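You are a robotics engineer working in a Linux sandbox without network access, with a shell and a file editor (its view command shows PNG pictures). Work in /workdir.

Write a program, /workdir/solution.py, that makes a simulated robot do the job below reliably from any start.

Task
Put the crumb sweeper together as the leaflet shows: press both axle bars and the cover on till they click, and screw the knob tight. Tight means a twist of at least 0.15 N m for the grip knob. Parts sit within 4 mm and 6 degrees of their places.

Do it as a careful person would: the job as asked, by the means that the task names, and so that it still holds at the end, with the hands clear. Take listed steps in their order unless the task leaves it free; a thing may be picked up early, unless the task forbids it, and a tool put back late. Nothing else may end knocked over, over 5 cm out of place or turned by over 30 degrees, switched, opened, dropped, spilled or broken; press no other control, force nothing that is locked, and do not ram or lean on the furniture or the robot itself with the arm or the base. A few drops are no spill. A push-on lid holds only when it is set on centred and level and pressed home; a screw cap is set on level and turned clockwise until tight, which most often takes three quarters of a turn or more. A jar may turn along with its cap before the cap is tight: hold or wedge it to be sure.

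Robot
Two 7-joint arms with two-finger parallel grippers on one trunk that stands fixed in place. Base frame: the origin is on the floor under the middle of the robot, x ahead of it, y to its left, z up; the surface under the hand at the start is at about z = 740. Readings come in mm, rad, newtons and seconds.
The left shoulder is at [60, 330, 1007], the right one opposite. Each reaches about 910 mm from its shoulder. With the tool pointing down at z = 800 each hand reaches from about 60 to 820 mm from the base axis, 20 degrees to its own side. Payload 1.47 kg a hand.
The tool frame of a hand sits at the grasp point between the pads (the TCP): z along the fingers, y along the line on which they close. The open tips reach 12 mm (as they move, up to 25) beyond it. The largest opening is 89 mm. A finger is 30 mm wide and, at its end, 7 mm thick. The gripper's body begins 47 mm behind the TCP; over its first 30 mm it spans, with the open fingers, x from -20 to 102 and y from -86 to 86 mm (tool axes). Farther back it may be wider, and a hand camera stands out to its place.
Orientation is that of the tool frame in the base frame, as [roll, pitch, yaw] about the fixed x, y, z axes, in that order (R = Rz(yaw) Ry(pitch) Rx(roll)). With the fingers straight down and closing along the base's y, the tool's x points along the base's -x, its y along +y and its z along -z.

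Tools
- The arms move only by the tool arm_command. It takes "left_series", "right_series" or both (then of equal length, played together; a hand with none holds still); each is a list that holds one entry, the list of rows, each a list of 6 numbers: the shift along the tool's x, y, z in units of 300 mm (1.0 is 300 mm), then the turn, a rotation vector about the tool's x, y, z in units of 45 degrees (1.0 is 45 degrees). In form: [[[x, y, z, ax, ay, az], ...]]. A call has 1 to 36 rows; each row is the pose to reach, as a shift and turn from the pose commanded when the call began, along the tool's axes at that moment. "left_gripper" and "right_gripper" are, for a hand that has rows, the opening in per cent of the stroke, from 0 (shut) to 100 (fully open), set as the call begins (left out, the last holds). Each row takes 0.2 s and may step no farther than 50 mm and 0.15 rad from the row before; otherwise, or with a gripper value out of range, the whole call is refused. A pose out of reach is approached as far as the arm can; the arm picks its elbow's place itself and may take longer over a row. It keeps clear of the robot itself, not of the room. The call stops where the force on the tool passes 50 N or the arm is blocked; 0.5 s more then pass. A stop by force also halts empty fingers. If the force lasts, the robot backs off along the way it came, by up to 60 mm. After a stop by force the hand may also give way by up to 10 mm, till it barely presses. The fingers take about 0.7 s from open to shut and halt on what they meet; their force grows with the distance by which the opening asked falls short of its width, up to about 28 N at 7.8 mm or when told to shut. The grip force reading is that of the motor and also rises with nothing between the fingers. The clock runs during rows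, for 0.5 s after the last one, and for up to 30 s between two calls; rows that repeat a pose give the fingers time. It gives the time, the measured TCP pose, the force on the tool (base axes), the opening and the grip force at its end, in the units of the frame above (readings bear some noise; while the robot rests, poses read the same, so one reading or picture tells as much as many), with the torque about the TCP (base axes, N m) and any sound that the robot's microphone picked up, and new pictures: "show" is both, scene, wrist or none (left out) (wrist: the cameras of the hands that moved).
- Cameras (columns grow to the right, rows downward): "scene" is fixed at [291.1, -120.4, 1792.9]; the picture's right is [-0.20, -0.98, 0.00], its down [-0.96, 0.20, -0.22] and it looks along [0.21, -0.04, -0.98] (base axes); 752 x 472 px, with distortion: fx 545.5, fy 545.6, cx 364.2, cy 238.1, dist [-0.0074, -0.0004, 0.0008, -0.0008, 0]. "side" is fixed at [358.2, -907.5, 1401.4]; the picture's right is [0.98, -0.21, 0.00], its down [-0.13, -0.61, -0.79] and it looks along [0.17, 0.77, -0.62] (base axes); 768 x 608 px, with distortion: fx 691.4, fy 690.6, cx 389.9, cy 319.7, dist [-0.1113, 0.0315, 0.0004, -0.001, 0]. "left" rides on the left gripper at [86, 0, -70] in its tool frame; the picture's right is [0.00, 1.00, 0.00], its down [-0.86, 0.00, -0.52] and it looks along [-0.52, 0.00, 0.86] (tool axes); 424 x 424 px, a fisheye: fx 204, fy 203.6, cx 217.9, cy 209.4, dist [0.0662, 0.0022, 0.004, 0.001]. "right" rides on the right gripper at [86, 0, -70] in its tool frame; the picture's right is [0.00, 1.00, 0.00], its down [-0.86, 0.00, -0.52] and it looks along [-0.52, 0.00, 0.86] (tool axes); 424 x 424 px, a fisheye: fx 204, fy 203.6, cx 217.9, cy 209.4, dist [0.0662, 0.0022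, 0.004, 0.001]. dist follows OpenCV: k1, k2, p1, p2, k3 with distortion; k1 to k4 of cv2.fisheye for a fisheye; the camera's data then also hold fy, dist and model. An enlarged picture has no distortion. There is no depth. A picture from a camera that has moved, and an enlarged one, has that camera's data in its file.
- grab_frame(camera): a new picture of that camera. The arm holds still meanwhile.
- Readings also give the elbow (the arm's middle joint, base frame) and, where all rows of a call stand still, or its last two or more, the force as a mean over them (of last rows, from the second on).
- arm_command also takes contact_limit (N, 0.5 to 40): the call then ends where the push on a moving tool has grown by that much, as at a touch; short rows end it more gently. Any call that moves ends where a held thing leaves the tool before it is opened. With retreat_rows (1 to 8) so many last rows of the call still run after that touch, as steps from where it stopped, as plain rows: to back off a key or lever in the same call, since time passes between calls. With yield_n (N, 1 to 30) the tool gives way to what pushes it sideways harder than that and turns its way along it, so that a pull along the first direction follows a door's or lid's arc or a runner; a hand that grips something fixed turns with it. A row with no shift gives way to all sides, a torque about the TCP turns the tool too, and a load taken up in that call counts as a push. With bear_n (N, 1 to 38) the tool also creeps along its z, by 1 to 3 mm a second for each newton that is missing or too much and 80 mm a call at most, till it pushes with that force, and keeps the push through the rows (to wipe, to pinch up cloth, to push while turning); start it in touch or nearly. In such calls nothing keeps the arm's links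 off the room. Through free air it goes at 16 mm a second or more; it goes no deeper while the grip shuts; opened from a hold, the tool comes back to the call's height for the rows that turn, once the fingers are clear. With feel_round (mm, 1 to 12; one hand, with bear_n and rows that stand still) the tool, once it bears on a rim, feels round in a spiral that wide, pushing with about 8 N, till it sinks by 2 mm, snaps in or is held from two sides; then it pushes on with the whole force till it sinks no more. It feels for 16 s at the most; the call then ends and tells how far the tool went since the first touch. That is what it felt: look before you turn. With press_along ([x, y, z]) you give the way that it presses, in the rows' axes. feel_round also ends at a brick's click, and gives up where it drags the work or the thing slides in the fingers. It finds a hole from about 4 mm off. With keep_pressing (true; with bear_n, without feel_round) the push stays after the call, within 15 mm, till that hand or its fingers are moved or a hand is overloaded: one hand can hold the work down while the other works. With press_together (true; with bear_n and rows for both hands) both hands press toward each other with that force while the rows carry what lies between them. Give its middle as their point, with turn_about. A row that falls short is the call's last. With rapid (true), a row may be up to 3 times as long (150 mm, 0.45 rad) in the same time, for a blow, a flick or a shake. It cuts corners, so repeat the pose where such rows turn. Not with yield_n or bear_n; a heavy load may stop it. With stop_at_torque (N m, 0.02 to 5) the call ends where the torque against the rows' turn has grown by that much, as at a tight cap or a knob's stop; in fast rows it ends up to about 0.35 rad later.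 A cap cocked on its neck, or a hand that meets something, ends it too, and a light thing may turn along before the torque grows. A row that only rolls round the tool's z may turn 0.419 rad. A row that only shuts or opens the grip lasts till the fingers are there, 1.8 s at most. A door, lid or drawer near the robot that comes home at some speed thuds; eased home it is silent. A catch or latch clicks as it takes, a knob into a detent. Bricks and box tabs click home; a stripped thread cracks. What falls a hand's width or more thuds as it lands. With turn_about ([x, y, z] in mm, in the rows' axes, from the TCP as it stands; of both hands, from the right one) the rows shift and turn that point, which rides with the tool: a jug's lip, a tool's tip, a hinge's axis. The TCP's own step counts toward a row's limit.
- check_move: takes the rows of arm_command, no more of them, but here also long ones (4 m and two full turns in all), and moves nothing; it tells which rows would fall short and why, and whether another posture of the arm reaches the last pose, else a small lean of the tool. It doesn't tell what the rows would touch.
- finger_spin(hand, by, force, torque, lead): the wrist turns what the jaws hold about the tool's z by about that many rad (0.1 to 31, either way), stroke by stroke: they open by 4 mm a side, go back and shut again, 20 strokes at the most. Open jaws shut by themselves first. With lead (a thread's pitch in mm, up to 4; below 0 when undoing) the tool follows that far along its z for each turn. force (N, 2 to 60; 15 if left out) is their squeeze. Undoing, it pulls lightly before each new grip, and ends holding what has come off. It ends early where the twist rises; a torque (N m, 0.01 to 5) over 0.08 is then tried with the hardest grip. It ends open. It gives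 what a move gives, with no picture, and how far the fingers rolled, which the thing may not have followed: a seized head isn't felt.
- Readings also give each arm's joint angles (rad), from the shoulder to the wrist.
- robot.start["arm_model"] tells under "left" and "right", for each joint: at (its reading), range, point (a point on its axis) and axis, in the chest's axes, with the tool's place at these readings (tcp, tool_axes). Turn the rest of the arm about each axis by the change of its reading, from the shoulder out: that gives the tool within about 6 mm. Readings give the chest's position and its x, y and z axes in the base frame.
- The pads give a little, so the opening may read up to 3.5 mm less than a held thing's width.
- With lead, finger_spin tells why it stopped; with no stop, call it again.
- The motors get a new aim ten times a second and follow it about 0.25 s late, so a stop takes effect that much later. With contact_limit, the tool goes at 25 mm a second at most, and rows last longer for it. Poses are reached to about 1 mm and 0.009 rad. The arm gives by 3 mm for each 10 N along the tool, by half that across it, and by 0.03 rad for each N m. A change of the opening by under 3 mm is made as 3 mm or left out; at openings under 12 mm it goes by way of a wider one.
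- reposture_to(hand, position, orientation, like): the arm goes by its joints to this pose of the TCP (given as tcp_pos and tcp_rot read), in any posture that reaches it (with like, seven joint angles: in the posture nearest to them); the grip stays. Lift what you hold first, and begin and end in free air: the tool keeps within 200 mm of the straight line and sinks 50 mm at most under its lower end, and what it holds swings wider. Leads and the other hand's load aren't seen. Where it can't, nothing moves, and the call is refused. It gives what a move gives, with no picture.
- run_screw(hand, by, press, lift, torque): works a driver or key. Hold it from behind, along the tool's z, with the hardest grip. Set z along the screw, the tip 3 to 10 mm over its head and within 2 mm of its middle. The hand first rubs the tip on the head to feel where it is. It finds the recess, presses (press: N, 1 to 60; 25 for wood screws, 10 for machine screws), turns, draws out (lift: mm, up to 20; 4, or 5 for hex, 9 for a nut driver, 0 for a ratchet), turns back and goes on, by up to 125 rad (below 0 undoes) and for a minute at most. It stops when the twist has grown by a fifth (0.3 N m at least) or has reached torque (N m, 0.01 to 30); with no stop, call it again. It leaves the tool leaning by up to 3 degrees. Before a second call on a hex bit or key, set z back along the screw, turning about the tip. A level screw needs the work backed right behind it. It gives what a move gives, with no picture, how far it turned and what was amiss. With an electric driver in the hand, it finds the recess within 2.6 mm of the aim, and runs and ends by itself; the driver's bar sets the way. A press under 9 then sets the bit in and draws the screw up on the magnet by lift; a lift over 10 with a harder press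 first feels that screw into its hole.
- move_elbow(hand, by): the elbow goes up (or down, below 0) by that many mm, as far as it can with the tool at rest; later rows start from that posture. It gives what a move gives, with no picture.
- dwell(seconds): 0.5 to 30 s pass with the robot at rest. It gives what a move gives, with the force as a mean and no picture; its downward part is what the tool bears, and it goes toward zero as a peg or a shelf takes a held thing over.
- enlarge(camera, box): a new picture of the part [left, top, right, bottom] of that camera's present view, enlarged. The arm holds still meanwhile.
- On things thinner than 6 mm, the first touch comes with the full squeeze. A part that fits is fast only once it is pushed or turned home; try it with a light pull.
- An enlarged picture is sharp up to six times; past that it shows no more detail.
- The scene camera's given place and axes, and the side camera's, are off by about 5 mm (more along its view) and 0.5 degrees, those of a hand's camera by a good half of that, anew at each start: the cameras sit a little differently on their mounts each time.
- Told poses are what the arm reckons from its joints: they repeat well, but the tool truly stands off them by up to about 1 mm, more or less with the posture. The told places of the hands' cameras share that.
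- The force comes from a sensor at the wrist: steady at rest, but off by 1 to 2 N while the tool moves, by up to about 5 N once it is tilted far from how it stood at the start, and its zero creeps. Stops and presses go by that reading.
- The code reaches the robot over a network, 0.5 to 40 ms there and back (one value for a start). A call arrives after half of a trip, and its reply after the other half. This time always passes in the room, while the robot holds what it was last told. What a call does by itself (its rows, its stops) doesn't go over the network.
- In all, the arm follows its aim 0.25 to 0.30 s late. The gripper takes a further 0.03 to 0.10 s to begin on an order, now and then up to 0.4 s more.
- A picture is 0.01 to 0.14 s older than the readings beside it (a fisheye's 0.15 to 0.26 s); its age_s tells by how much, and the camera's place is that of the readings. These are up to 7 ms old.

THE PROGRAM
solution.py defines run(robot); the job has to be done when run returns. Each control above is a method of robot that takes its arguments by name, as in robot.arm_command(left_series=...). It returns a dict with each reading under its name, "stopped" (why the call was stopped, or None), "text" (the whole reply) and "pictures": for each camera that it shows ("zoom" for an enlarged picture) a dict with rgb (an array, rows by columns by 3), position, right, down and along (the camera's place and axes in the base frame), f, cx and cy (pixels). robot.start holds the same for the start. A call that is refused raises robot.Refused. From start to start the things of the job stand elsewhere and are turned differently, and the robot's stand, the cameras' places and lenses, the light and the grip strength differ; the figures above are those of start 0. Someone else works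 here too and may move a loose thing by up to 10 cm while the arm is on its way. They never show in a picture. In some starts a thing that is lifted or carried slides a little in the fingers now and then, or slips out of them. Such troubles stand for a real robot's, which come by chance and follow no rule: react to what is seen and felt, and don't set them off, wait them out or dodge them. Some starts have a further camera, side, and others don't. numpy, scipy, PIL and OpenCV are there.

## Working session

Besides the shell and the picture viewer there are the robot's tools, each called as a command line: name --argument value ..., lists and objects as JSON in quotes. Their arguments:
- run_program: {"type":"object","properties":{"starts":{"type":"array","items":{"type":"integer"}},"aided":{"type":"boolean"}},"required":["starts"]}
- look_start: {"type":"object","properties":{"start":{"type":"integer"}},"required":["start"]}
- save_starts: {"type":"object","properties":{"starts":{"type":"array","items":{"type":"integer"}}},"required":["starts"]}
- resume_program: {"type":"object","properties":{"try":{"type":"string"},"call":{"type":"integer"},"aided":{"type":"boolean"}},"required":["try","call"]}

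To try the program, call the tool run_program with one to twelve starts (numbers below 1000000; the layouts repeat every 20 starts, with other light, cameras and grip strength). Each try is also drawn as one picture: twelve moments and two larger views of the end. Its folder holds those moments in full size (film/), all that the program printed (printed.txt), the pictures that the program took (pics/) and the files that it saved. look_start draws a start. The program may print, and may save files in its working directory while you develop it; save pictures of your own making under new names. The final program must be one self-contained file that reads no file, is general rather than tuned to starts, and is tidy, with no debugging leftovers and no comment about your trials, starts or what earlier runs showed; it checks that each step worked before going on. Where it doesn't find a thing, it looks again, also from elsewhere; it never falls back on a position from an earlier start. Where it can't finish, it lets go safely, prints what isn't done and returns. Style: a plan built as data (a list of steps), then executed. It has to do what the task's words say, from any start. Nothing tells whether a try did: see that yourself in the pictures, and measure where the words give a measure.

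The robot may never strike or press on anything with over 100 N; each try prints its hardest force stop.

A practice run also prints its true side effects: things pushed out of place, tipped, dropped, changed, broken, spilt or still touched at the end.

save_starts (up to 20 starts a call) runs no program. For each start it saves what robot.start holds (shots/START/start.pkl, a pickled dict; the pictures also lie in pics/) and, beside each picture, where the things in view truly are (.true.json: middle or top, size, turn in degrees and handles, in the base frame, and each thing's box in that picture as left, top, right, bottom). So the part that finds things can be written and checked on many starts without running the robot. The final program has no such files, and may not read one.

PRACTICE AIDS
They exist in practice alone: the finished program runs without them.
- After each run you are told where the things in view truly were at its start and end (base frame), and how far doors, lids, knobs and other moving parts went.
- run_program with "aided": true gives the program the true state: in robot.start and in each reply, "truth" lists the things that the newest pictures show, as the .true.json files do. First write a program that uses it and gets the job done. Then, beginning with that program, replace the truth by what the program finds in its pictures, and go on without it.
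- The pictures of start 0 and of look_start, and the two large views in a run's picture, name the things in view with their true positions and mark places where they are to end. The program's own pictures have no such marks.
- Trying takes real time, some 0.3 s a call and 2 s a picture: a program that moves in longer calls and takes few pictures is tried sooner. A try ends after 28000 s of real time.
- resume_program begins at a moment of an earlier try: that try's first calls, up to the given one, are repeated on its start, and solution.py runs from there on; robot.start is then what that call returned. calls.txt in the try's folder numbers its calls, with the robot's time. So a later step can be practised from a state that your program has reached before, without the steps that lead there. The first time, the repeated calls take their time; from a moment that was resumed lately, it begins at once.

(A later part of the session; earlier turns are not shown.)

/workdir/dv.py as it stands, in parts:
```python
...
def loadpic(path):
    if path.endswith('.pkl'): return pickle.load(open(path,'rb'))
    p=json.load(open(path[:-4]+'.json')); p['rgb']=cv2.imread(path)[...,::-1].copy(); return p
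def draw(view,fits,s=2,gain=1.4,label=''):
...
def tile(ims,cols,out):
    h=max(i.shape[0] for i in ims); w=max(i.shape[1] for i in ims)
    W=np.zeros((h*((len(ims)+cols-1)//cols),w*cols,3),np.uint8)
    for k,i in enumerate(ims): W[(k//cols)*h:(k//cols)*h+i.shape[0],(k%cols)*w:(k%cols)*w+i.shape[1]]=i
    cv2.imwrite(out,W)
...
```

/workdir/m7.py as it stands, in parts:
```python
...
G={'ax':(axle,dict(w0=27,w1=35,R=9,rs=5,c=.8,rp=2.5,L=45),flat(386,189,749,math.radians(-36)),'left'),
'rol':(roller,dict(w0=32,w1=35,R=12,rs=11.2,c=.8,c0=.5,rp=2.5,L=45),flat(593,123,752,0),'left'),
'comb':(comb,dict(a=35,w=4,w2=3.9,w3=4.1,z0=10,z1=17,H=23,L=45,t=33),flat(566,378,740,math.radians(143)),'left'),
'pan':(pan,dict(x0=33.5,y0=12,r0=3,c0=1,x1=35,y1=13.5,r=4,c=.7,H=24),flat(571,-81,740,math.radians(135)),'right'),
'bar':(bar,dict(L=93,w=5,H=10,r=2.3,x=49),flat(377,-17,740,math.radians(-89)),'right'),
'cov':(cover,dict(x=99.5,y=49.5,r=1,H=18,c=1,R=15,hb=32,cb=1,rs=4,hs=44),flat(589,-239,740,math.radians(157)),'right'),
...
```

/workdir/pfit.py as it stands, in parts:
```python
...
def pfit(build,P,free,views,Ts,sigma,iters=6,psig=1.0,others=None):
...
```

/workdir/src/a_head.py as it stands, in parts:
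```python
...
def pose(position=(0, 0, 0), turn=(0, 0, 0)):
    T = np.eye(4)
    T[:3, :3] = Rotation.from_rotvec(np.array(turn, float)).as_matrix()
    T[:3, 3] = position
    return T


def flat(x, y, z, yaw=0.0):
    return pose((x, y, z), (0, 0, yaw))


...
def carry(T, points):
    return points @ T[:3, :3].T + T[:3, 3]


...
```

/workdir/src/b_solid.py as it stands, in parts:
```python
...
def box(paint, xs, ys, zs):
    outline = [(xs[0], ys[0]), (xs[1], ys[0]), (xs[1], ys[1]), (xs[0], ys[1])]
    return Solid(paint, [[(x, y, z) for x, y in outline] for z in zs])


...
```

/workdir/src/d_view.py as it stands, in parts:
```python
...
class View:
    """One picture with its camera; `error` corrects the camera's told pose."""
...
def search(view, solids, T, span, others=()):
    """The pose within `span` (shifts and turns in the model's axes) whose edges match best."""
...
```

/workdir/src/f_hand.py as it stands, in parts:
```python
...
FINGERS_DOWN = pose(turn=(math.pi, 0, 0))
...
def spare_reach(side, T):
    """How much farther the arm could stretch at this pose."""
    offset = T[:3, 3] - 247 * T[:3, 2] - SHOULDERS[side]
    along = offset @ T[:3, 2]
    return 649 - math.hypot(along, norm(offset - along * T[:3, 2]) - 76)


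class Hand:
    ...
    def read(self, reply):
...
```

View /workdir/start0/pics/000_scene.png

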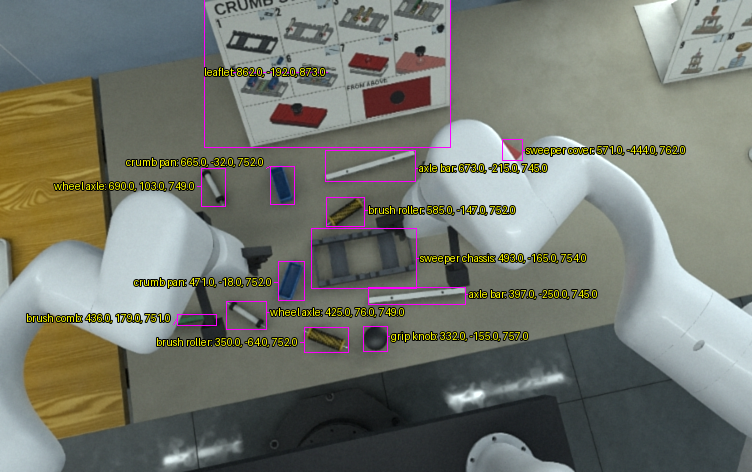

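```bash
cd /workdir; cat m1.py | head -60; echo ------; cat m5.py | head -50; echo ------; cat m7.py; echo -----; cat m8.py; echo ----; cat pfit.py; echo ----; cat m4.py; echo; echo ---; cat e1.py; cat mont.py; ls runs runs/005_start7 runs/008_start7
```

```text
exec(open('dv.py').read())
def chassis(p):
    S=[]
    L,Wo,Wi,H,ch=p['L'],p['Wo'],p['Wi'],p['H'],p['ch']
    notches=[(-p['xa'],p['wa'],p['za']),(-p['xr'],p['wa'],p['zr']),(0,p['wc'],p['zc']),(p['xr'],p['wa'],p['zr']),(p['xa'],p['wa'],p['za'])]
    for s in (1,-1):
        ys=(s*Wi,s*Wo)
        stops=[-L]+[x+k*w for x,w,z in notches for k in(-1,1)]+[L]
        for i in range(6):
            a,b=stops[2*i:2*i+2]; ca=ch if i else 0.3; cb=ch if i<5 else 0.3
            prof=[(a,0),(b,0),(b,H-cb),(b-cb,H),(a+ca,H),(a,H-ca)]
            S.append(Solid('grey',[[(x,y,z) for x,z in prof] for y in ys]))
        for x,w,z in notches: S.append(box('grey',(x-w,x+w),ys,(0,z)))
        for t in (1,-1):
            S.append(turned('grey',[(H,p['pr']),(p['ph']-0.8,p['pr']),(p['ph'],p['pr']-0.6)],at=(t*p['px'],s*(Wo+Wi)/2,0),sides=12))
        y=(-Wi,Wi)
        S.append(box('grey',(s*p['e0'],s*p['e1']),y,(p['ez0'],p['ez1'])))
        S.append(box('grey',(s*p['r0'],s*p['r1']),y,(p['rz0'],p['rz1'])))
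        S.append(box('grey',(s*p['r2'],s*p['r3']),y,(p['rz0'],p['rz1'])))
        S.append(box('grey',(s*p['r1'],s*p['r2']),y,(p['rz0'],p['fz'])))
    return S
P=dict(L=96,Wo=46,Wi=36,H=20,ch=1.5,xa=77,xr=19,wa=3,wc=4.2,za=6.5,zr=9.5,zc=11,pr=1.9,ph=27,px=48,e0=92,e1=96,ez0=1,ez1=10,r0=32,r1=34,r2=62,r3=64,rz0=1,rz1=8,fz=3)
if __name__=='__main__':
    ims=[]
    for n in sorted(glob.glob('runs/005_start7/ch_*.pkl')):
        v=View(loadpic(n)); S=chassis(P); t=time.time()
        T=search(v,S,flat(510,27,740,0),[8,8,4,0,0,0.0]); t1=time.time()
        f=refine(v,S,T,np.array([5,5,5,.02,.02,.05])); f=refine(v,S,f.pose,np.array([5,5,5,.02,.02,.05]))
        print(n,ps(T),'->',ps(f.pose),f.support,f.count,t1-t,time.time()-t1)
        ims.append(draw(v,[f],1.4))
    tile(ims,3,'v/a.png')
------
__name__='x'; exec(open('m4.py').read()); exec(open('pfit.py').read())
def slab(paint,outline,ys): return Solid(paint,[[(x,y,z) for x,z in outline] for y in ys])
def rr(hx,z0,z1,r):
    return [(sx*(hx-r)+r*math.cos(a), (z1-r if sz>0 else z0+r)+r*math.sin(a)) for k,(sx,sz) in enumerate([(1,1),(-1,1),(-1,-1),(1,-1)]) for a in (k+np.arange(4)/3)*math.pi/2]
def fingers(p,o,tip):
    S=[]
    for s in(1,-1):
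        y=o/2+p['dy']
        S.append(slab('black',rr(p['hx'],tip-p['len'],tip,p['r']),(s*(y+p['t1']),s*(y+p['t2']))))
        S.append(slab('black',rr(p['px'],tip-p['plen'],tip-p['pz'],p['pr']),(s*y,s*(y+p['t1']))))
        S.append(box('black',(-p['bx'],p['bx']),(s*(y+p['t2']),s*(y+p['t3'])),(tip-45,tip-p['bz'])))
        S.append(box('unknown',(-22,22),(s*(y-1),s*(y+45)),(-70,tip-38)))
    return S
F=dict(dy=0,hx=15,len=40,r=4,t1=2,t2=7,px=14,plen=39,pz=1,pr=4,bx=7,t3=13,bz=13,tip89=12.3,tip50=22.7,tip20=25.1,tip0=25)
if len(sys.argv)>1:
    data=[]
    for s in (7,2,9):
        for side in ('left','right'):
            for n in ('fingz89','fingz20','fing50','fing89','fing20'):
                p=loadpic(f'runs/007_start{s}/{side}_{n}.pkl'); data.append((s,side,n,p,View(p,cal[s,side])))
    P=dict(F); free=[k for k in P if k not in('len','plen','tip0')]
    X=np.zeros((6,6)); keyi=lambda d:[(s,h) for s in (7,2,9) for h in('left','right')].index(d[:2])
    build=lambda P,d:fingers(P,d[3]['open'],P['tip'+d[2].lstrip('fingz')])
    for it in range(8):
        Ts=[d[3]['tcp']@pose(X[keyi(d)][:3],X[keyi(d)][3:]/100) for d in data]
        fits=[refine(d[4],build(P,d),T,np.array([.3,.3,.3,.002,.002,.002])*(1 if it<3 else .01)) for d,T in zip(data,Ts)]
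        B=[bind(build(P,d),f.points) for d,f in zip(data,fits)]
        def res(x):
            Q=dict(P); Q.update({k:P[k]+v for k,v in zip(free,x)}); Y=X+x[len(free):].reshape(6,6)
            out=[[(Q[k]-F[k])/0.7 for k in free],(Y/np.array([.3,.3,.3,.1,.1,.1])).ravel()*3]; cache={}
            for d,f,(I,t) in zip(data,fits,B):
                kk=(d[2],d[3]['open'])
                if kk not in cache: cache[kk]=np.vstack([s.corners for s in build(Q,d)])
                C=cache[kk]; y=Y[keyi(d)]
                out.append(((d[4].project(carry(d[3]['tcp']@pose(y[:3],y[3:]/100),C[I[:,0]]*(1-t)+C[I[:,1]]*t))-f.targets)*f.across).sum(1)*np.sqrt(f.weights+1e-9))
            return np.concatenate(out)
        n=len(free)+36; r=res(np.zeros(n)); J=np.stack([(res(np.eye(n)[k]*1e-3)-r)/1e-3 for k in range(n)],1)
        x=-np.linalg.lstsq(J,r,rcond=None)[0]; P.update({k:P[k]+v for k,v in zip(free,x)}); X=X+x[len(free):].reshape(6,6)
    print({k:round(float(v),2) for k,v in P.items()}); print(X); print([round(f.support,2) for f in fits])
    tile([draw(d[4],[f],1.4,gain=2) for d,f in zip(data,fits)][-5:],3,'v/a.png')
------
import sys; argv=sys.argv; sys.argv=sys.argv[:1]
exec(open('m5.py').read())
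def axle(p):
    S=[turned('white',[(-p['w0'],p['rs']),(p['w0'],p['rs'])],0)]
    for s in(1,-1):
        c=p['c']; S.append(turned('black',[(s*p['w0'],p['R']-c),(s*(p['w0']+c),p['R']),(s*(p['w1']-c),p['R']),(s*p['w1'],p['R']-c)],0))
        S.append(turned('steel',[(s*p['w1'],p['rp']),(s*(p['L']-.6),p['rp']),(s*p['L'],p['rp']-.6)],0,sides=12))
    return S
def roller(p):
    S=[turned('bristle',[(-p['w0'],p['rs']),(p['w0'],p['rs'])],0)]
    for s in(1,-1):
        c=p['c']; S.append(turned('yellow',[(s*p['w0'],p['R']-p['c0']),(s*(p['w0']+p['c0']),p['R']),(s*(p['w1']-c),p['R']),(s*p['w1'],p['R']-c)],0))
        S.append(turned('steel',[(s*p['w1'],p['rp']),(s*(p['L']-.6),p['rp']),(s*p['L'],p['rp']-.6)],0,sides=12))
    return S
def comb(p):
    return [box('green',(-p['a'],p['a']),(-p['w'],p['w']),(p['z1'],p['H'])),box('green',(-p['L'],p['L']),(-p['w2'],p['w2']),(p['z0'],p['z1'])),box('green',(-p['t'],p['t']),(-p['w3'],p['w3']),(0,p['z0']))]
def pan(p):
    return [rounded('blue',[(0,p['x0']-p['c0'],p['y0']-p['c0'],p['r0']-p['c0']),(p['c0'],p['x0'],p['y0'],p['r0']),(p['H']-p['c'],p['x1'],p['y1'],p['r']),(p['H'],p['x1']-p['c'],p['y1']-p['c'],p['r']-p['c'])])]
def bar(p):
    return [box('white',(-p['L'],p['L']),(-p['w'],p['w']),(0,p['H']))]+[turned('black',[(p['H']-1,p['r']),(p['H']+.05,p['r'])],at=(s*p['x'],0,0),sides=12) for s in(1,-1)]
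def cover(p):
    c=p['c']
    return [rounded('red',[(0,p['x'],p['y'],p['r']),(p['H']-c,p['x'],p['y'],p['r']),(p['H'],p['x']-c,p['y']-c,p['r'])]),turned('red',[(p['H'],p['R']),(p['hb']-p['cb'],p['R']),(p['hb'],p['R']-p['cb'])]),turned('steel',[(p['hb'],p['rs']),(p['hs']-.8,p['rs']),(p['hs'],p['rs']-.8)],sides=14)]
def knob(p):
    return [turned('black',[(0,p['rn']),(p['h0'],p['rn'])]),turned('black',[(p['h0'],p['R']-p['c']),(p['h0']+p['c'],p['R']),(p['h1'],p['R']),(p['H'],p['rt'])])]
G={'ax':(axle,dict(w0=27,w1=35,R=9,rs=5,c=.8,rp=2.5,L=45),flat(386,189,749,math.radians(-36)),'left'),
'rol':(roller,dict(w0=32,w1=35,R=12,rs=11.2,c=.8,c0=.5,rp=2.5,L=45),flat(593,123,752,0),'left'),
'comb':(comb,dict(a=35,w=4,w2=3.9,w3=4.1,z0=10,z1=17,H=23,L=45,t=33),flat(566,378,740,math.radians(143)),'left'),
'pan':(pan,dict(x0=33.5,y0=12,r0=3,c0=1,x1=35,y1=13.5,r=4,c=.7,H=24),flat(571,-81,740,math.radians(135)),'right'),
'bar':(bar,dict(L=93,w=5,H=10,r=2.3,x=49),flat(377,-17,740,math.radians(-89)),'right'),
'cov':(cover,dict(x=99.5,y=49.5,r=1,H=18,c=1,R=15,hb=32,cb=1,rs=4,hs=44),flat(589,-239,740,math.radians(157)),'right'),
'knob':(knob,dict(rn=14,h0=20,R=22,c=2,h1=32,H=35,rt=12),flat(340,-212,740,0),'right')}
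if len(argv)>1:
  ims=[]
  for k in argv[1:]:
    b,P,T0,side=G[k]; fs=sorted(glob.glob(f'runs/005_start7/{k}_*.pkl'))
    if side=='left': fs=[f for f in fs if any(x in f for x in('144','180','143'))]
    views=[View(loadpic(n),cal[7,side]) for n in fs]
    Ts=[search(v,b(P),T0,[2,2,0,0,0,0.02]) for v in views]; print(k)
    P,fits=pfit(b,P,[q for q in P if q not in ('L',)],views,Ts,np.array([.6,.6,.05,.001,.001,.02]),iters=6,psig=.5)
    ims+=[draw(v,[f],1) for v,f in zip(views,fits)][:2]
  tile(ims,4,'v/a.png')
-----
import sys; sys.argv=sys.argv[:1]
exec(open('m7.py').read())
F.update({'dy': 0, 'hx': 15.6, 'r': 4.1, 't1': 2.0, 't2': 6.9, 'px': 14.6, 'pz': 1.5, 'pr': 3.2, 'bx': 7.7, 't3': 13.85, 'bz': 11.8})
ims=[]
def comb(p):
    return [box('green',(-p['a'],p['a']),(-p['w'],p['w']),(0,p['H']))]+[box('green',(s*p['a'],s*p['L']),(-p['w2'],p['w2']),(p['z0'],p['z1'])) for s in(1,-1)]
p=loadpic('runs/008_start7/comb_1.pkl'); v=View(p)
P=dict(a=34,w=4,w2=4,z0=8,z1=16,H=23,L=45)
T0=p['tcp']@pose((0,0,35))@FINGERS_DOWN
T=search(v,comb(P),T0,[12,12,12,0,0,0]); T=search(v,comb(P),T,[2,6,2,0,.03,0])
P,fits=pfit(comb,P,['a','z0','z1','H'],[v],[T],np.array([3,10,3,.01,.02,.01]),iters=8)
ims.append(draw(v,fits,1.2,1))
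def knob(p):
    return [turned('black',[(0,p['rn']),(p['h0'],p['rn'])]),turned('black',[(p['h0'],p['rn']),(p['h2'],p['R']),(p['h1'],p['R']),(p['H'],p['rt'])])]
p=loadpic('runs/008_start7/knob_0.pkl'); v=View(p)
P=dict(rn=14,h0=16,h2=22,R=22,h1=32,H=35,rt=12)
T=search(v,fingers(F,43.2,23.7),p['tcp'],[12,12,12,0,0,0]); f=refine(v,fingers(F,43.2,23.7),T,np.array([5,5,5,.01,.01,.01]))
T=f.pose@pose((0,0,40.7))@FINGERS_DOWN
im=draw(v,[f],1.2,2.5)
for h,r in ((0,14),(0,4),(0,5),(15,14),(17,14),(22,22),(32,22)):
    a=np.linspace(0,6.28,40); 
    for q in v.project(carry(T,np.c_[r*np.cos(a),r*np.sin(a),a*0+h])): cv2.circle(im,tuple(((q+.5)*1.2-.5).round().astype(int)),1,(0,0,255),-1)
ims.append(im)
p=loadpic('runs/008_start7/cover_0.pkl'); v=View(p); ims.append(draw(v,[],1.2,1.5))
def pan(p):
    return [rounded('blue',[(0,p['x0']-p['c0'],p['y0']-p['c0'],p['r']-p['c0']),(p['c0'],p['x0'],p['y0'],p['r']),(p['H']-p['c'],p['x1'],p['y1'],p['r']),(p['H'],p['x1']-p['c'],p['y1']-p['c'],p['r']-p['c'])])]
P=dict(x0=35,y0=13.5,c0=1,x1=35,y1=13.5,r=3.7,c=.5,H=24); fs=sorted(glob.glob(f'runs/005_start7/pan_*.pkl'))
views=[View(loadpic(n),cal[7,'right']) for n in fs]; Ts=[search(v,pan(P),G['pan'][2],[2,2,0,0,0,0.02]) for v in views]
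P,fits=pfit(pan,P,list(P),views,Ts,np.array([.6,.6,.05,.001,.001,.02]),iters=6,psig=.3); ims.append(draw(views[0],fits[:1],1.3))
tile(ims,2,'v/a.png')
----
from scipy.optimize import least_squares
def bind(S,pts):
    C=np.vstack([s.corners for s in S]); off=np.cumsum([0]+[len(s.corners) for s in S])
    E=np.vstack([s.edges[:,:2]+o for s,o in zip(S,off)])
    a,b=C[E[:,0]],C[E[:,1]]; d=b-a; L2=(d*d).sum(1)+1e-12
    I=[];Tt=[]
    for p in pts:
        t=np.clip(((p-a)*d).sum(1)/L2,0,1); k=np.linalg.norm(a+t[:,None]*d-p,axis=1).argmin(); I.append(E[k]); Tt.append(t[k])
    return np.array(I),np.array(Tt)[:,None]
def pfit(build,P,free,views,Ts,sigma,iters=6,psig=1.0,others=None):
    P=dict(P); P0=dict(P); priors=list(Ts); Ts=list(Ts); sigma=np.maximum(sigma,1e-5)
    for it in range(iters):
        S=build(P)
        fits=[refine(v,S,T,sigma,prior=pr,others=(others[i] if others else ())) for i,(v,T,pr) in enumerate(zip(views,Ts,priors))]
        Ts=[f.pose for f in fits]; B=[bind(S,f.points) for f in fits]
        def res(x):
            Q=dict(P); Q.update({k:P[k]+d for k,d in zip(free,x)})
            C=np.vstack([s.corners for s in build(Q)]); out=[[(Q[k]-P0[k])/psig for k in free]]
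            for i,(v,f,(I,t)) in enumerate(zip(views,fits,B)):
                d=x[len(free)+6*i:][:6]; T=f.pose@pose(d[:3],d[3:]/100)
                pts=C[I[:,0]]*(1-t)+C[I[:,1]]*t
                out.append(((v.project(carry(T,pts))-f.targets)*f.across).sum(1)*np.sqrt(f.weights+1e-9))
                o=inverse(priors[i])@T; out.append(np.r_[o[:3,3],turn_of(o)]/sigma)
            return np.concatenate(out)
        n=len(free)+6*len(views); x=np.zeros(n); r=res(x)
        J=np.stack([(res(np.eye(n)[k]*1e-3)-r)/1e-3 for k in range(n)],1)
        x=-np.linalg.lstsq(J,r,rcond=None)[0]
        P.update({k:P[k]+d for k,d in zip(free,x)})
        Ts=[f.pose@pose(x[len(free)+6*i:][:3],x[len(free)+6*i+3:][:3]/100) for i,f in enumerate(fits)]
    sd=np.sqrt(np.diag(np.linalg.inv(J.T@J)))*0.5
    print('  '.join('%s=%.2f(%.2f)'%(k,P[k],s) for k,s in zip(free,sd)))
    for f in fits: print('   ',ps(f.pose),round(f.support,2),f.count)
    return P,fits
----
exec(open('dv.py').read())
cal=pickle.load(open('cal.pkl','rb'))
def orth(v,T,origin,ax,ay,w,h,s,gain=3.5,gamma=0.8):
    xs=np.arange(-w/2,w/2,1/s); ys=np.arange(-h/2,h/2,1/s); X,Y=np.meshgrid(xs,ys)
    P=carry(T,np.array(origin)+X[...,None]*ax+Y[...,None]*ay)
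    im=cv2.remap(v.rgb,v.project(P).astype(np.float32),None,cv2.INTER_CUBIC)
    im=np.clip(255*(im/255*gain)**gamma,0,255).astype(np.uint8)[...,::-1].copy()
    ox=np.dot(origin,ax); oy=np.dot(origin,ay)
    for x in range(int((ox-w/2)//10*10),int(ox+w/2)+1,1):
        u=int(round((x-ox+w/2)*s)); cv2.line(im,(u,0),(u,4 if x%5 else 9 if x%10 else 14),(0,255,255),1)
        if x%10==0: cv2.putText(im,str(x),(u-8,26),0,0.4,(0,255,255))
    for y in range(int((oy-h/2)//10*10),int(oy+h/2)+1,1):
        u=int(round((y-oy+h/2)*s)); cv2.line(im,(0,u),(4 if y%5 else 9 if y%10 else 14,u),(0,255,255),1)
        if y%10==0: cv2.putText(im,str(y),(16,u+4),0,0.4,(0,255,255))
    return im
if __name__=='__main__':
    ims=[]
    for n,w in (('fingz89',150),('fingz20',150)):
        p=loadpic(f'runs/007_start9/right_{n}.pkl'); v=View(p,cal[9,'right']); print(p['open'],p['f'],inverse(p['tcp'])@v.told)
        ims.append(orth(v,p['tcp'],[15,0,0],EY,-EZ,w,70,9,gain=2.5))
    tile(ims,1,'v/a.png')

---
def run(robot):
    import sys; sys.stdout=open('log.txt','w')
    H={s:Hand(robot,s) for s in ('left','right')}
    park={'left':tool(380,520,1000,60),'right':tool(380,-520,1000,-60)}
    for s in H: H[s].travel(park[s],1000)
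    scene=View(robot.start['pictures']['scene'])
    jobs=[('comb','left',(565,377.3),143.4-180,8,750),('pan','right',(570,-81.5),134.8,27,750),('bar','right',(376.8,-17),91.45,10,743),('cover','right',(589,-239.6),156.6,32,759.5),('knob','right',(339.6,-212.7),60,44,757)]
    for name,s,(x,y),yaw,w,tipz in jobs:
        h=H[s]; T=tool(x,y,tipz+tip_reach(w),yaw)
        h.travel(raised(T,40),860,w+16); h.go(T,step=10,contact_limit=5); st(h,name+' down')
        h.grip(0); st(h,'shut'); h.go(raised(T,60)); st(h,'up'); keep(h,name+'_held'); q=list(h.joints); 
        h.go(raised(T,200)); q=list(map(float,h.joints))
        sg=1 if s=='left' else -1
        for k,(zdir,xdir) in enumerate([((0.3,0,1),(1,0,-0.3)),((0.5,-sg,0.1),(1,0.5*sg,0)),((0.4,-sg*0.7,0.7),(1,0.57*sg,0))]):
            z=unit(np.array(zdir,float)); xx=np.array(xdir,float); xx=unit(xx-z*(xx@z)); R=np.c_[xx,np.cross(z,xx),z]
            try:
                h.call('reposture_to',position=[420,sg*30,1400 if k==0 else 1350],orientation=list(map(float,Rotation.from_matrix(R).as_euler('xyz'))))
            except robot.Refused as e: print('refused',e); continue
            h.go(h.pose); st(h,'show')
            u,v=scene.project(carry(h.pose,np.array([0,0,25.]))); r=110 if name in('cover','bar') else 55
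            b=[int(max(0,u-r)),int(max(0,v-r*.63)),int(min(752,u+r)),int(min(472,v+r*.63))]
            p=dict(robot.enlarge(camera='scene',box=b)['pictures']['zoom']); p['tcp']=h.pose; pickle.dump(p,open(f'{name}_{k}.pkl','wb')); cv2.imwrite(f'{name}_{k}.png',p['rgb'][...,::-1])
        U=raised(T,200)
        h.call('reposture_to',position=list(map(float,U[:3,3])),orientation=list(map(float,Rotation.from_matrix(U[:3,:3]).as_euler('xyz'))),like=q)
        h.go(raised(T,10)); h.go(raised(T,-3),step=2,contact_limit=3); st(h,'set'); h.grip(w+16); h.go(raised(T,100))
        if s=='left': h.travel(park[s],1000)
    sys.stdout.flush()
import sys
from PIL import Image, ImageDraw
def mont(files,out,cols,scale=1.0):
    ims=[Image.open(f).convert('RGB') for f in files]
    ims=[i.resize((int(i.width*scale),int(i.height*scale)),Image.LANCZOS) for i in ims]
    w=max(i.width for i in ims); h=max(i.height for i in ims)
    W=Image.new('RGB',(w*cols,h*((len(ims)+cols-1)//cols)))
    for k,i in enumerate(ims):
        ImageDraw.Draw(i).text((3,3),files[k].split('/')[-1],fill=(255,255,0))
        W.paste(i,((k%cols)*w,(k//cols)*h))
    W.save(out)
if __name__=='__main__':
    mont(sys.argv[4:],sys.argv[1],int(sys.argv[2]),float(sys.argv[3]))
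runs:
002_start7
003_start7
004_start7
005_start7
006_start7
007_start2
007_start7
007_start9
008_start7

runs/005_start7:
ax_144_45.pkl
ax_144_45.png
ax_144_top.pkl
ax_144_top.png
ax_54_45.pkl
ax_54_45.png
ax_54_top.pkl
ax_54_top.png
bar_180_45.pkl
bar_180_45.png
bar_180_top.pkl
bar_180_top.png
bar_90_45.pkl
bar_90_45.png
bar_90_top.pkl
bar_90_top.png
calls.txt
ch_0_45.pkl
ch_0_45.png
ch_0_top.pkl
ch_0_top.png
ch_180_45.pkl
ch_180_45.png
ch_180_top.pkl
ch_180_top.png
ch_90_45.pkl
ch_90_45.png
ch_90_top.pkl
ch_90_top.png
comb_143_45.pkl
comb_143_45.png
comb_143_top.pkl
comb_143_top.png
comb_53_45.pkl
comb_53_45.png
comb_53_top.pkl
comb_53_top.png
cov_157_45.pkl
cov_157_45.png
cov_157_top.pkl
cov_157_top.png
cov_67_45.pkl
cov_67_45.png
cov_67_top.pkl
cov_67_top.png
film
film.png
knob_90_45.pkl
knob_90_45.png
knob_90_top.pkl
knob_90_top.png
pan_135_45.pkl
pan_135_45.png
pan_135_top.pkl
pan_135_top.png
pan_45_45.pkl
pan_45_45.png
pan_45_top.pkl
pan_45_top.png
pics
printed.txt
rol_180_45.pkl
rol_180_45.png
rol_180_top.pkl
rol_180_top.png
rol_90_45.pkl
rol_90_45.png
rol_90_top.pkl
rol_90_top.png
solution.py

runs/008_start7:
bar_0.pkl
bar_0.png
bar_1.pkl
bar_1.png
bar_2.pkl
bar_2.png
bar_held.pkl
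calls.txt
comb_1.pkl
comb_1.png
comb_held.pkl
cover_0.pkl
cover_0.png
cover_held.pkl
film
film.png
knob_0.pkl
knob_0.png
knob_held.pkl
log.txt
pan_0.pkl
pan_0.png
pan_held.pkl
pics
printed.txt
solution.py
```

```bash
cd /workdir; python3 - <<'E'
import json
for t in json.load(open('shots/0/pics/000_scene.true.json')): print(t)
E
ls v | head -50; ls pics | head
```

```text
time_s
things
a.png
b.png
c.png
leaf.png
sc0.png
sc12.png
sc18.png
sc6.png
```

```bash
cd /workdir; python3 - <<'E'
import json
for t in json.load(open('shots/0/pics/000_scene.true.json'))['things']: print(t)
E
python3 mont.py v/a.png 3 0.6 runs/005_start7/ch_0_45.png runs/005_start7/ch_90_top.png runs/005_start7/comb_53_45.png runs/005_start7/comb_143_45.png runs/005_start7/pan_45_45.png runs/005_start7/cov_67_45.png
```

```text
{'name': 'sweeper chassis', 'centre': [493.0, -165.0, 754.0], 'size': [192.0, 92.0, 27.0], 'yaw': -91.0, 'tilt': 0, 'foot_top_z': [740.0, 767.0], 'box': [311, 228, 416, 288]}
{'name': 'wheel axle', 'centre': [690.0, 103.0, 749.0], 'size': [18.0, 90.0, 18.0], 'yaw': -71.0, 'tilt': 0, 'foot_top_z': [740.0, 758.0], 'box': [201, 168, 225, 206]}
{'name': 'brush roller', 'centre': [585.0, -147.0, 752.0], 'size': [24.0, 90.0, 24.0], 'yaw': 24.0, 'tilt': 0, 'foot_top_z': [740.0, 764.0], 'box': [326, 197, 364, 226]}
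{'name': 'crumb pan', 'centre': [665.0, -32.0, 752.0], 'size': [27.0, 70.0, 24.0], 'yaw': 97.0, 'tilt': 0, 'foot_top_z': [740.0, 764.0], 'box': [270, 166, 294, 204]}
{'name': 'wheel axle', 'centre': [425.0, 76.0, 749.0], 'size': [18.0, 90.0, 18.0], 'yaw': 136.0, 'tilt': 0, 'foot_top_z': [740.0, 758.0], 'box': [226, 301, 266, 329]}
{'name': 'brush roller', 'centre': [350.0, -64.0, 752.0], 'size': [24.0, 90.0, 24.0], 'yaw': 148.0, 'tilt': 0, 'foot_top_z': [740.0, 764.0], 'box': [304, 327, 348, 352]}
{'name': 'crumb pan', 'centre': [471.0, -18.0, 752.0], 'size': [27.0, 70.0, 24.0], 'yaw': 61.0, 'tilt': 0, 'foot_top_z': [740.0, 764.0], 'box': [278, 261, 304, 300]}
{'name': 'brush comb', 'centre': [436.0, 179.0, 751.0], 'size': [8.0, 90.0, 23.0], 'yaw': 179.0, 'tilt': 0, 'foot_top_z': [740.0, 763.0], 'box': [177, 314, 216, 325]}
{'name': 'axle bar', 'centre': [397.0, -250.0, 745.0], 'size': [186.0, 10.0, 10.0], 'yaw': -95.0, 'tilt': 0, 'foot_top_z': [740.0, 750.0], 'box': [368, 287, 465, 304]}
{'name': 'axle bar', 'centre': [673.0, -215.0, 745.0], 'size': [186.0, 10.0, 10.0], 'yaw': -84.0, 'tilt': 0, 'foot_top_z': [740.0, 750.0], 'box': [325, 150, 415, 181]}
{'name': 'sweeper cover', 'centre': [571.0, -444.0, 762.0], 'size': [199.0, 99.0, 44.0], 'yaw': 131.0, 'tilt': 0, 'foot_top_z': [740.0, 784.0], 'box': [502, 139, 522, 160]}
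{'name': 'grip knob', 'centre': [332.0, -155.0, 757.0], 'size': [44.0, 44.0, 35.0], 'yaw': 62.0, 'tilt': 0, 'foot_top_z': [740.0, 775.0], 'box': [363, 326, 387, 351]}
{'name': 'leaflet', 'centre': [862.0, -192.0, 873.0], 'size': [420.0, 193.0, 265.0], 'yaw': -89.0, 'tilt': 0, 'foot_top_z': [740.0, 1005.0], 'box': [204, -7, 450, 147]}
```

View /workdir/v/a.png

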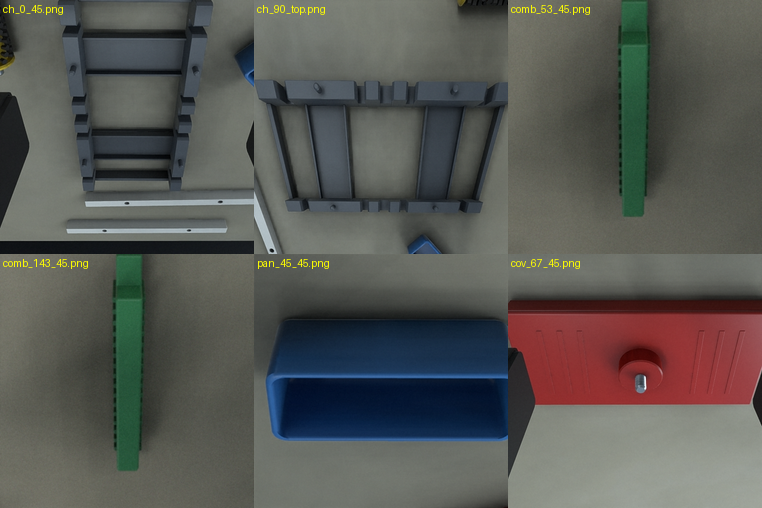

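View /workdir/v/leaf.png

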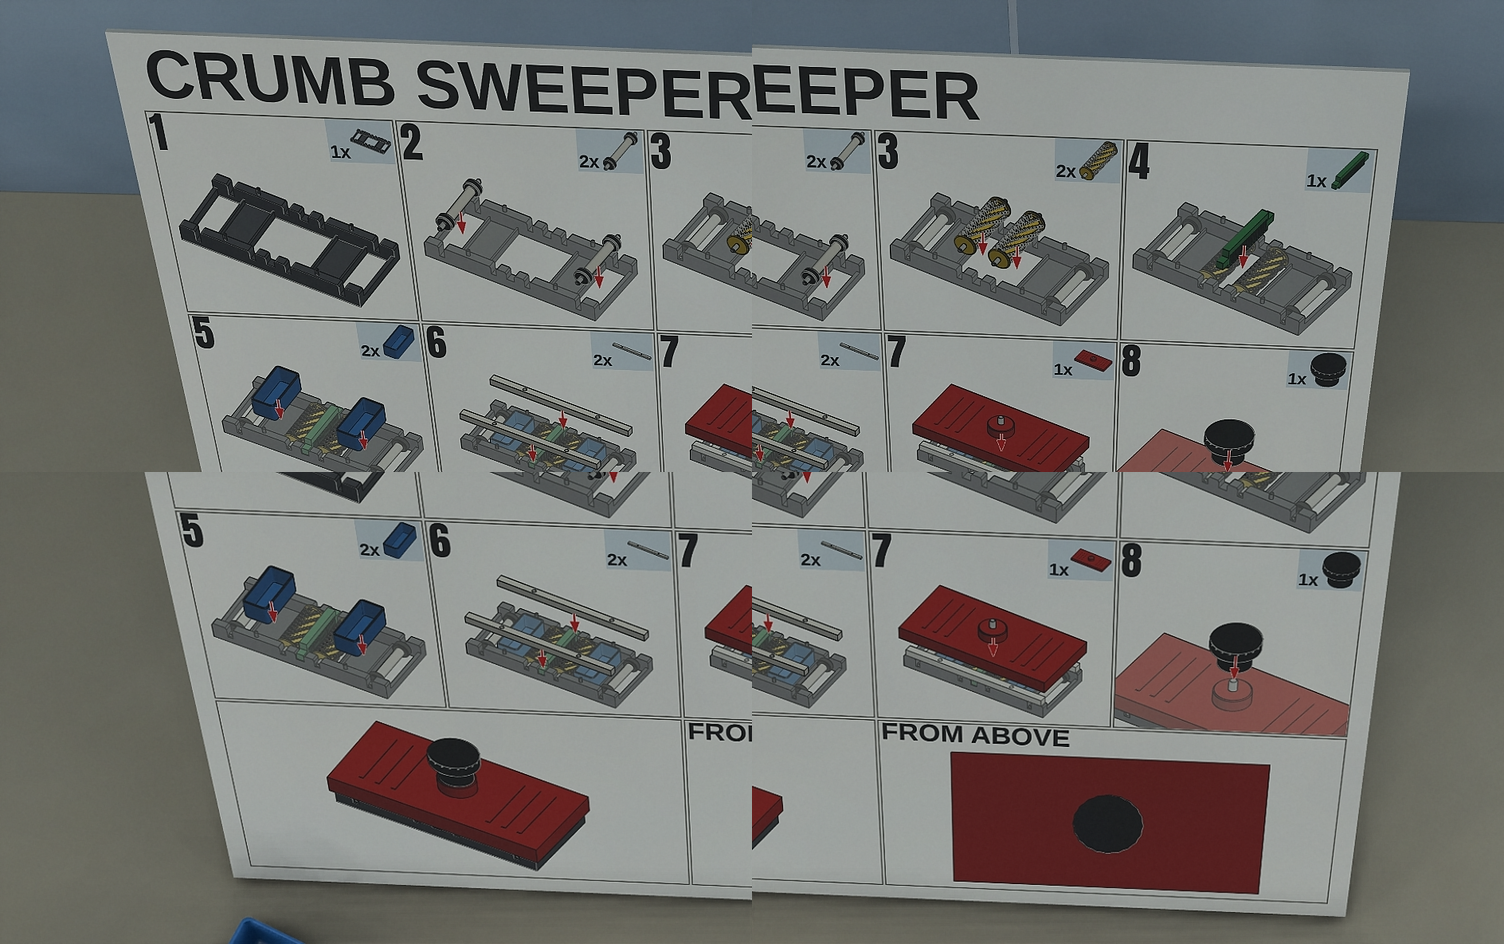

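```bash
cd /workdir; cat > m9.py <<'E'
import sys; sys.argv=sys.argv[:1]
exec(open('m7.py').read())
ims=[]
def comb(p):
    return [box('green',(-p['a'],p['a']),(-p['w'],p['w']),(0,p['H']))]+[box('green',(s*p['a'],s*p['L']),(-p['w2'],p['w2']),(p['z0'],p['z1'])) for s in(1,-1)]
p=loadpic('runs/008_start7/comb_1.pkl'); v=View(p)
P=dict(a=34.5,w=4,w2=4,z0=6,z1=14,H=23,L=45)
T0=p['tcp']@pose((0,0,35))@FINGERS_DOWN
T=search(v,comb(P),T0,[12,12,12,0,0,0]); T=search(v,comb(P),T,[2,6,2,0,.03,0])
P,fits=pfit(comb,P,['a','z0','z1','H'],[v],[T],np.array([3,10,3,.01,.02,.01]),iters=8)
ims.append(draw(v,fits,1.2,1)); ims.append(draw(v,[],1.2,1.3))
fs=[f for f in sorted(glob.glob(f'runs/005_start7/comb_*.pkl')) if '143' in f]
views=[View(loadpic(n),cal[7,'left']) for n in fs]; Ts=[search(v,comb(P),G['comb'][2],[2,2,0,0,0,0.02]) for v in views]
P,fits=pfit(comb,P,['a','z1','H','w','w2'],views,Ts,np.array([.6,.6,.05,.001,.001,.02]),iters=6,psig=.3); ims+=[draw(v,[f],1.3) for v,f in zip(views,fits)]
tile(ims,2,'v/a.png')
E
python3 m9.py
```

```text
a=34.92(0.03)  z0=6.00(0.50)  z1=14.00(0.50)  H=22.77(0.03)
    [435.70 -1.11 1350.92] yaw 27.11 tilt 84.57 0.66 303
a=34.58(0.08)  z1=13.56(0.11)  H=23.06(0.12)  w=4.02(0.01)  w2=3.98(0.02)
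    [566.28 378.13 740.00] yaw 143.44 tilt 0.02 0.69 206
    [566.03 376.82 740.00] yaw 143.43 tilt 0.03 0.77 297
```

View /workdir/v/a.png

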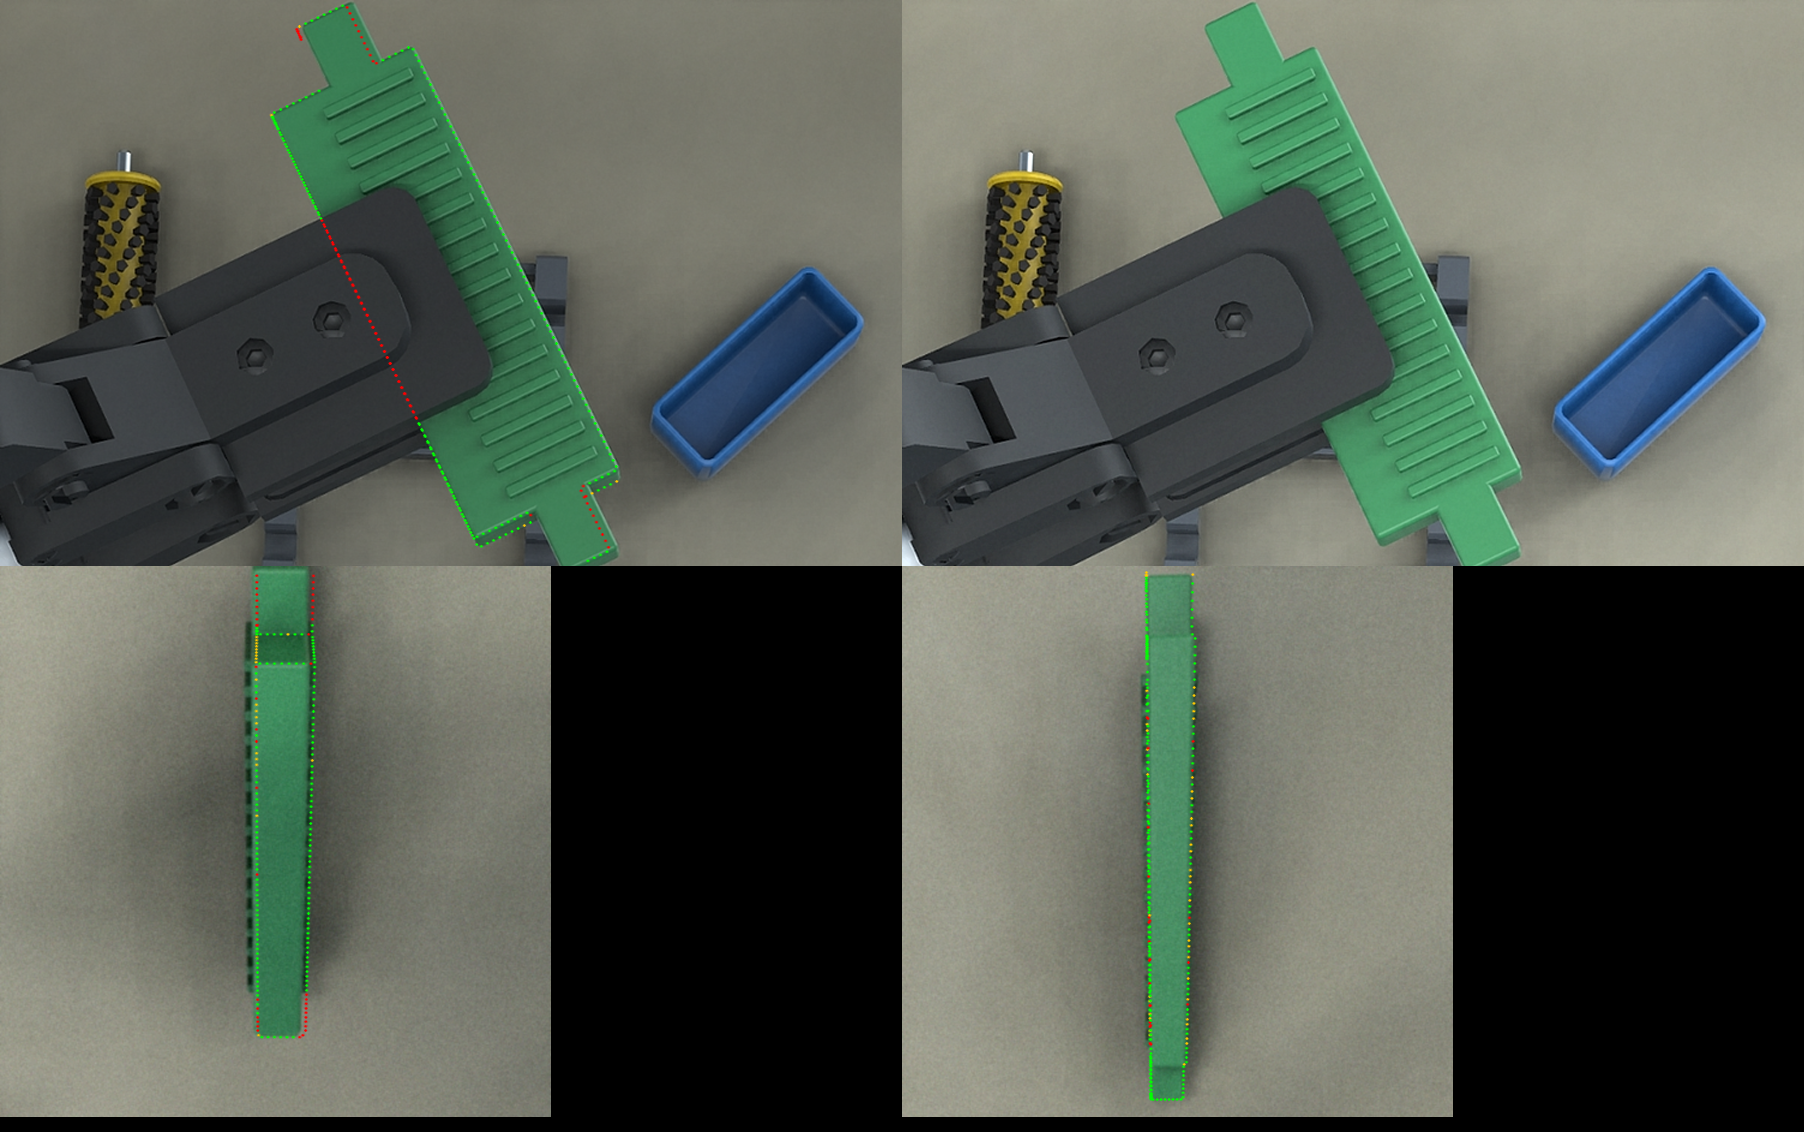

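```bash
cd /workdir; cat > m10.py <<'E'
exec(open('dv.py').read())
def things(s):
    out={}
    for c in ('scene','side','left','right'):
        try: L=json.load(open(f'shots/{s}/pics/000_{c}.true.json'))['things']
        except FileNotFoundError: continue
        for t in L: out[(t['name'],tuple(t['centre']))]=t
    return list(out.values())
if __name__=='__main__':
  for s in range(20):
    L=things(s); ch=[t for t in L if 'chassis' in t['name']]
    sp=lambda x,y,z=770:[round(spare_reach(h,flat(x,y,z)@FINGERS_DOWN)) for h in('left','right')]
    line=f'{s} n={len(L)} '
    if ch:
        c=ch[0]; C=flat(*c['centre'][:2],740,math.radians(c['yaw']))
        line+=f"ch {c['centre'][:2]} {c['yaw']} seats "+str([sp(*carry(C,np.array(p))[:2]) for p in ((77,0,0),(-77,0,0),(0,41,0),(0,-41,0))])
    print(line)
    print('     ',[(t['name'].split()[-1],sp(*t['centre'][:2])) for t in L if t['name']!='leaflet' and min(sp(*t['centre'][:2]))<15 and 'chassis' not in t['name']])
E
python3 m10.py
```

```text
0 n=13 ch [493.0, -165.0] -91.0 seats [[8, 284], [122, 228], [39, 223], [94, 299]]
      [('axle', [55, -40]), ('bar', [-95, 101]), ('cover', [-203, 201])]
1 n=13 ch [415.0, -49.0] -71.0 seats [[134, 292], [275, 241], [188, 233], [221, 311]]
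      [('pan', [198, -30]), ('bar', [5, 141]), ('cover', [-98, 271])]
2 n=13 ch [495.0, 13.0] -88.0 seats [[136, 213], [230, 122], [154, 137], [218, 203]]
      [('roller', [437, 6]), ('pan', [151, -107]), ('comb', [341, -30])]
3 n=12 ch [529.0, -31.0] -23.0 seats [[58, 122], [207, 208], [142, 134], [121, 202]]
      [('pan', [76, -126]), ('axle', [231, -76]), ('roller', [1, -55]), ('pan', [-33, 27]), ('comb', [62, -8]), ('cover', [-135, 230]), ('knob', [-25, 172])]
4 n=13 ch [506.0, -28.0] -111.0 seats [[125, 247], [172, 122], [114, 162], [192, 209]]
      [('pan', [77, -103]), ('roller', [219, -28]), ('pan', [124, -1]), ('comb', [277, -94]), ('cover', [-89, 289]), ('knob', [12, 99])]
5 n=13 ch [540.0, -150.0] -90.0 seats [[-10, 234], [98, 180], [17, 174], [74, 250]]
      [('pan', [64, 9]), ('axle', [143, -14]), ('bar', [-36, 103]), ('cover', [-248, 117]), ('knob', [-166, 225])]
6 n=13 ch [381.0, -76.0] 112.0 seats [[281, 288], [133, 330], [217, 355], [194, 276]]
      [('comb', [329, -58]), ('cover', [-115, 246]), ('knob', [-54, 394])]
7 n=12 ch [510.0, 27.0] 180.0 seats [[244, 209], [117, 88], [158, 175], [204, 124]]
      [('pan', [93, -154]), ('axle', [198, -55]), ('roller', [344, -69]), ('comb', [217, -145]), ('cover', [-52, 188])]
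8 n=12 ch [552.0, -123.0] -93.0 seats [[5, 220], [102, 153], [24, 154], [87, 228]]
      [('roller', [-94, 96]), ('pan', [-28, 33]), ('roller', [192, 11]), ('pan', [-6, -51]), ('cover', [-154, 247])]
9 n=12 ch [428.0, -85.0] -97.0 seats [[117, 329], [218, 229], [139, 251], [200, 313]]
      [('axle', [378, -7]), ('pan', [201, -88]), ('cover', [-102, 273]), ('knob', [1, 203])]
10 n=12 ch [697.0, -101.0] 92.0 seats [[-2, 21], [-92, 67], [-11, 87], [-78, 9]]
      [('roller', [-30, -78]), ('pan', [158, -37]), ('pan', [25, -129]), ('cover', [-197, 136]), ('knob', [-44, 288])]
11 n=13 ch [500.0, -206.0] -180.0 seats [[78, 341], [-20, 193], [-1, 277], [63, 255]]
      [('axle', [-14, 83]), ('comb', [144, 8]), ('cover', [-167, 253])]
12 n=12 ch [538.0, -232.0] -86.0 seats [[-76, 241], [48, 221], [-38, 196], [11, 278]]
      [('axle', [100, 0]), ('pan', [-40, -24]), ('bar', [-114, 82]), ('cover', [-330, 63]), ('knob', [-227, 244])]
13 n=13 ch [525.0, -20.0] -84.0 seats [[88, 197], [192, 126], [112, 129], [172, 202]]
      [('pan', [262, -71]), ('roller', [88, -62]), ('pan', [58, -4]), ('comb', [98, -137]), ('cover', [-145, 159])]
14 n=12 ch [540.0, -150.0] -90.0 seats [[-10, 234], [98, 180], [17, 174], [74, 250]]
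      [('pan', [169, -49]), ('bar', [-81, 121]), ('cover', [-213, 201]), ('knob', [-61, 305])]
15 n=12 ch [481.0, -105.0] -91.0 seats [[63, 280], [171, 206], [90, 211], [148, 283]]
      [('roller', [98, -37]), ('pan', [8, 95]), ('cover', [-127, 225]), ('knob', [-52, 131])]
16 n=12 ch [574.0, 1.0] 162.0 seats [[189, 159], [40, 62], [103, 145], [124, 81]]
      [('pan', [347, -4]), ('axle', [245, -86]), ('roller', [122, -107]), ('cover', [-16, 217]), ('knob', [-39, 424])]
17 n=12 ch [419.0, -79.0] 0.0 seats [[127, 222], [228, 347], [211, 262], [149, 309]]
      [('pan', [99, -73]), ('bar', [-6, 343]), ('cover', [-205, 150]), ('knob', [-12, 221])]
18 n=12 ch [588.0, -9.0] 90.0 seats [[135, 64], [53, 143], [132, 142], [63, 72]]
      [('axle', [268, -107]), ('roller', [130, -19]), ('roller', [153, -88]), ('cover', [-43, 205])]
19 n=13 ch [564.0, -151.0] 90.0 seats [[79, 160], [-27, 211], [57, 228], [-2, 151]]
      [('pan', [67, -74]), ('knob', [-51, 391])]
```

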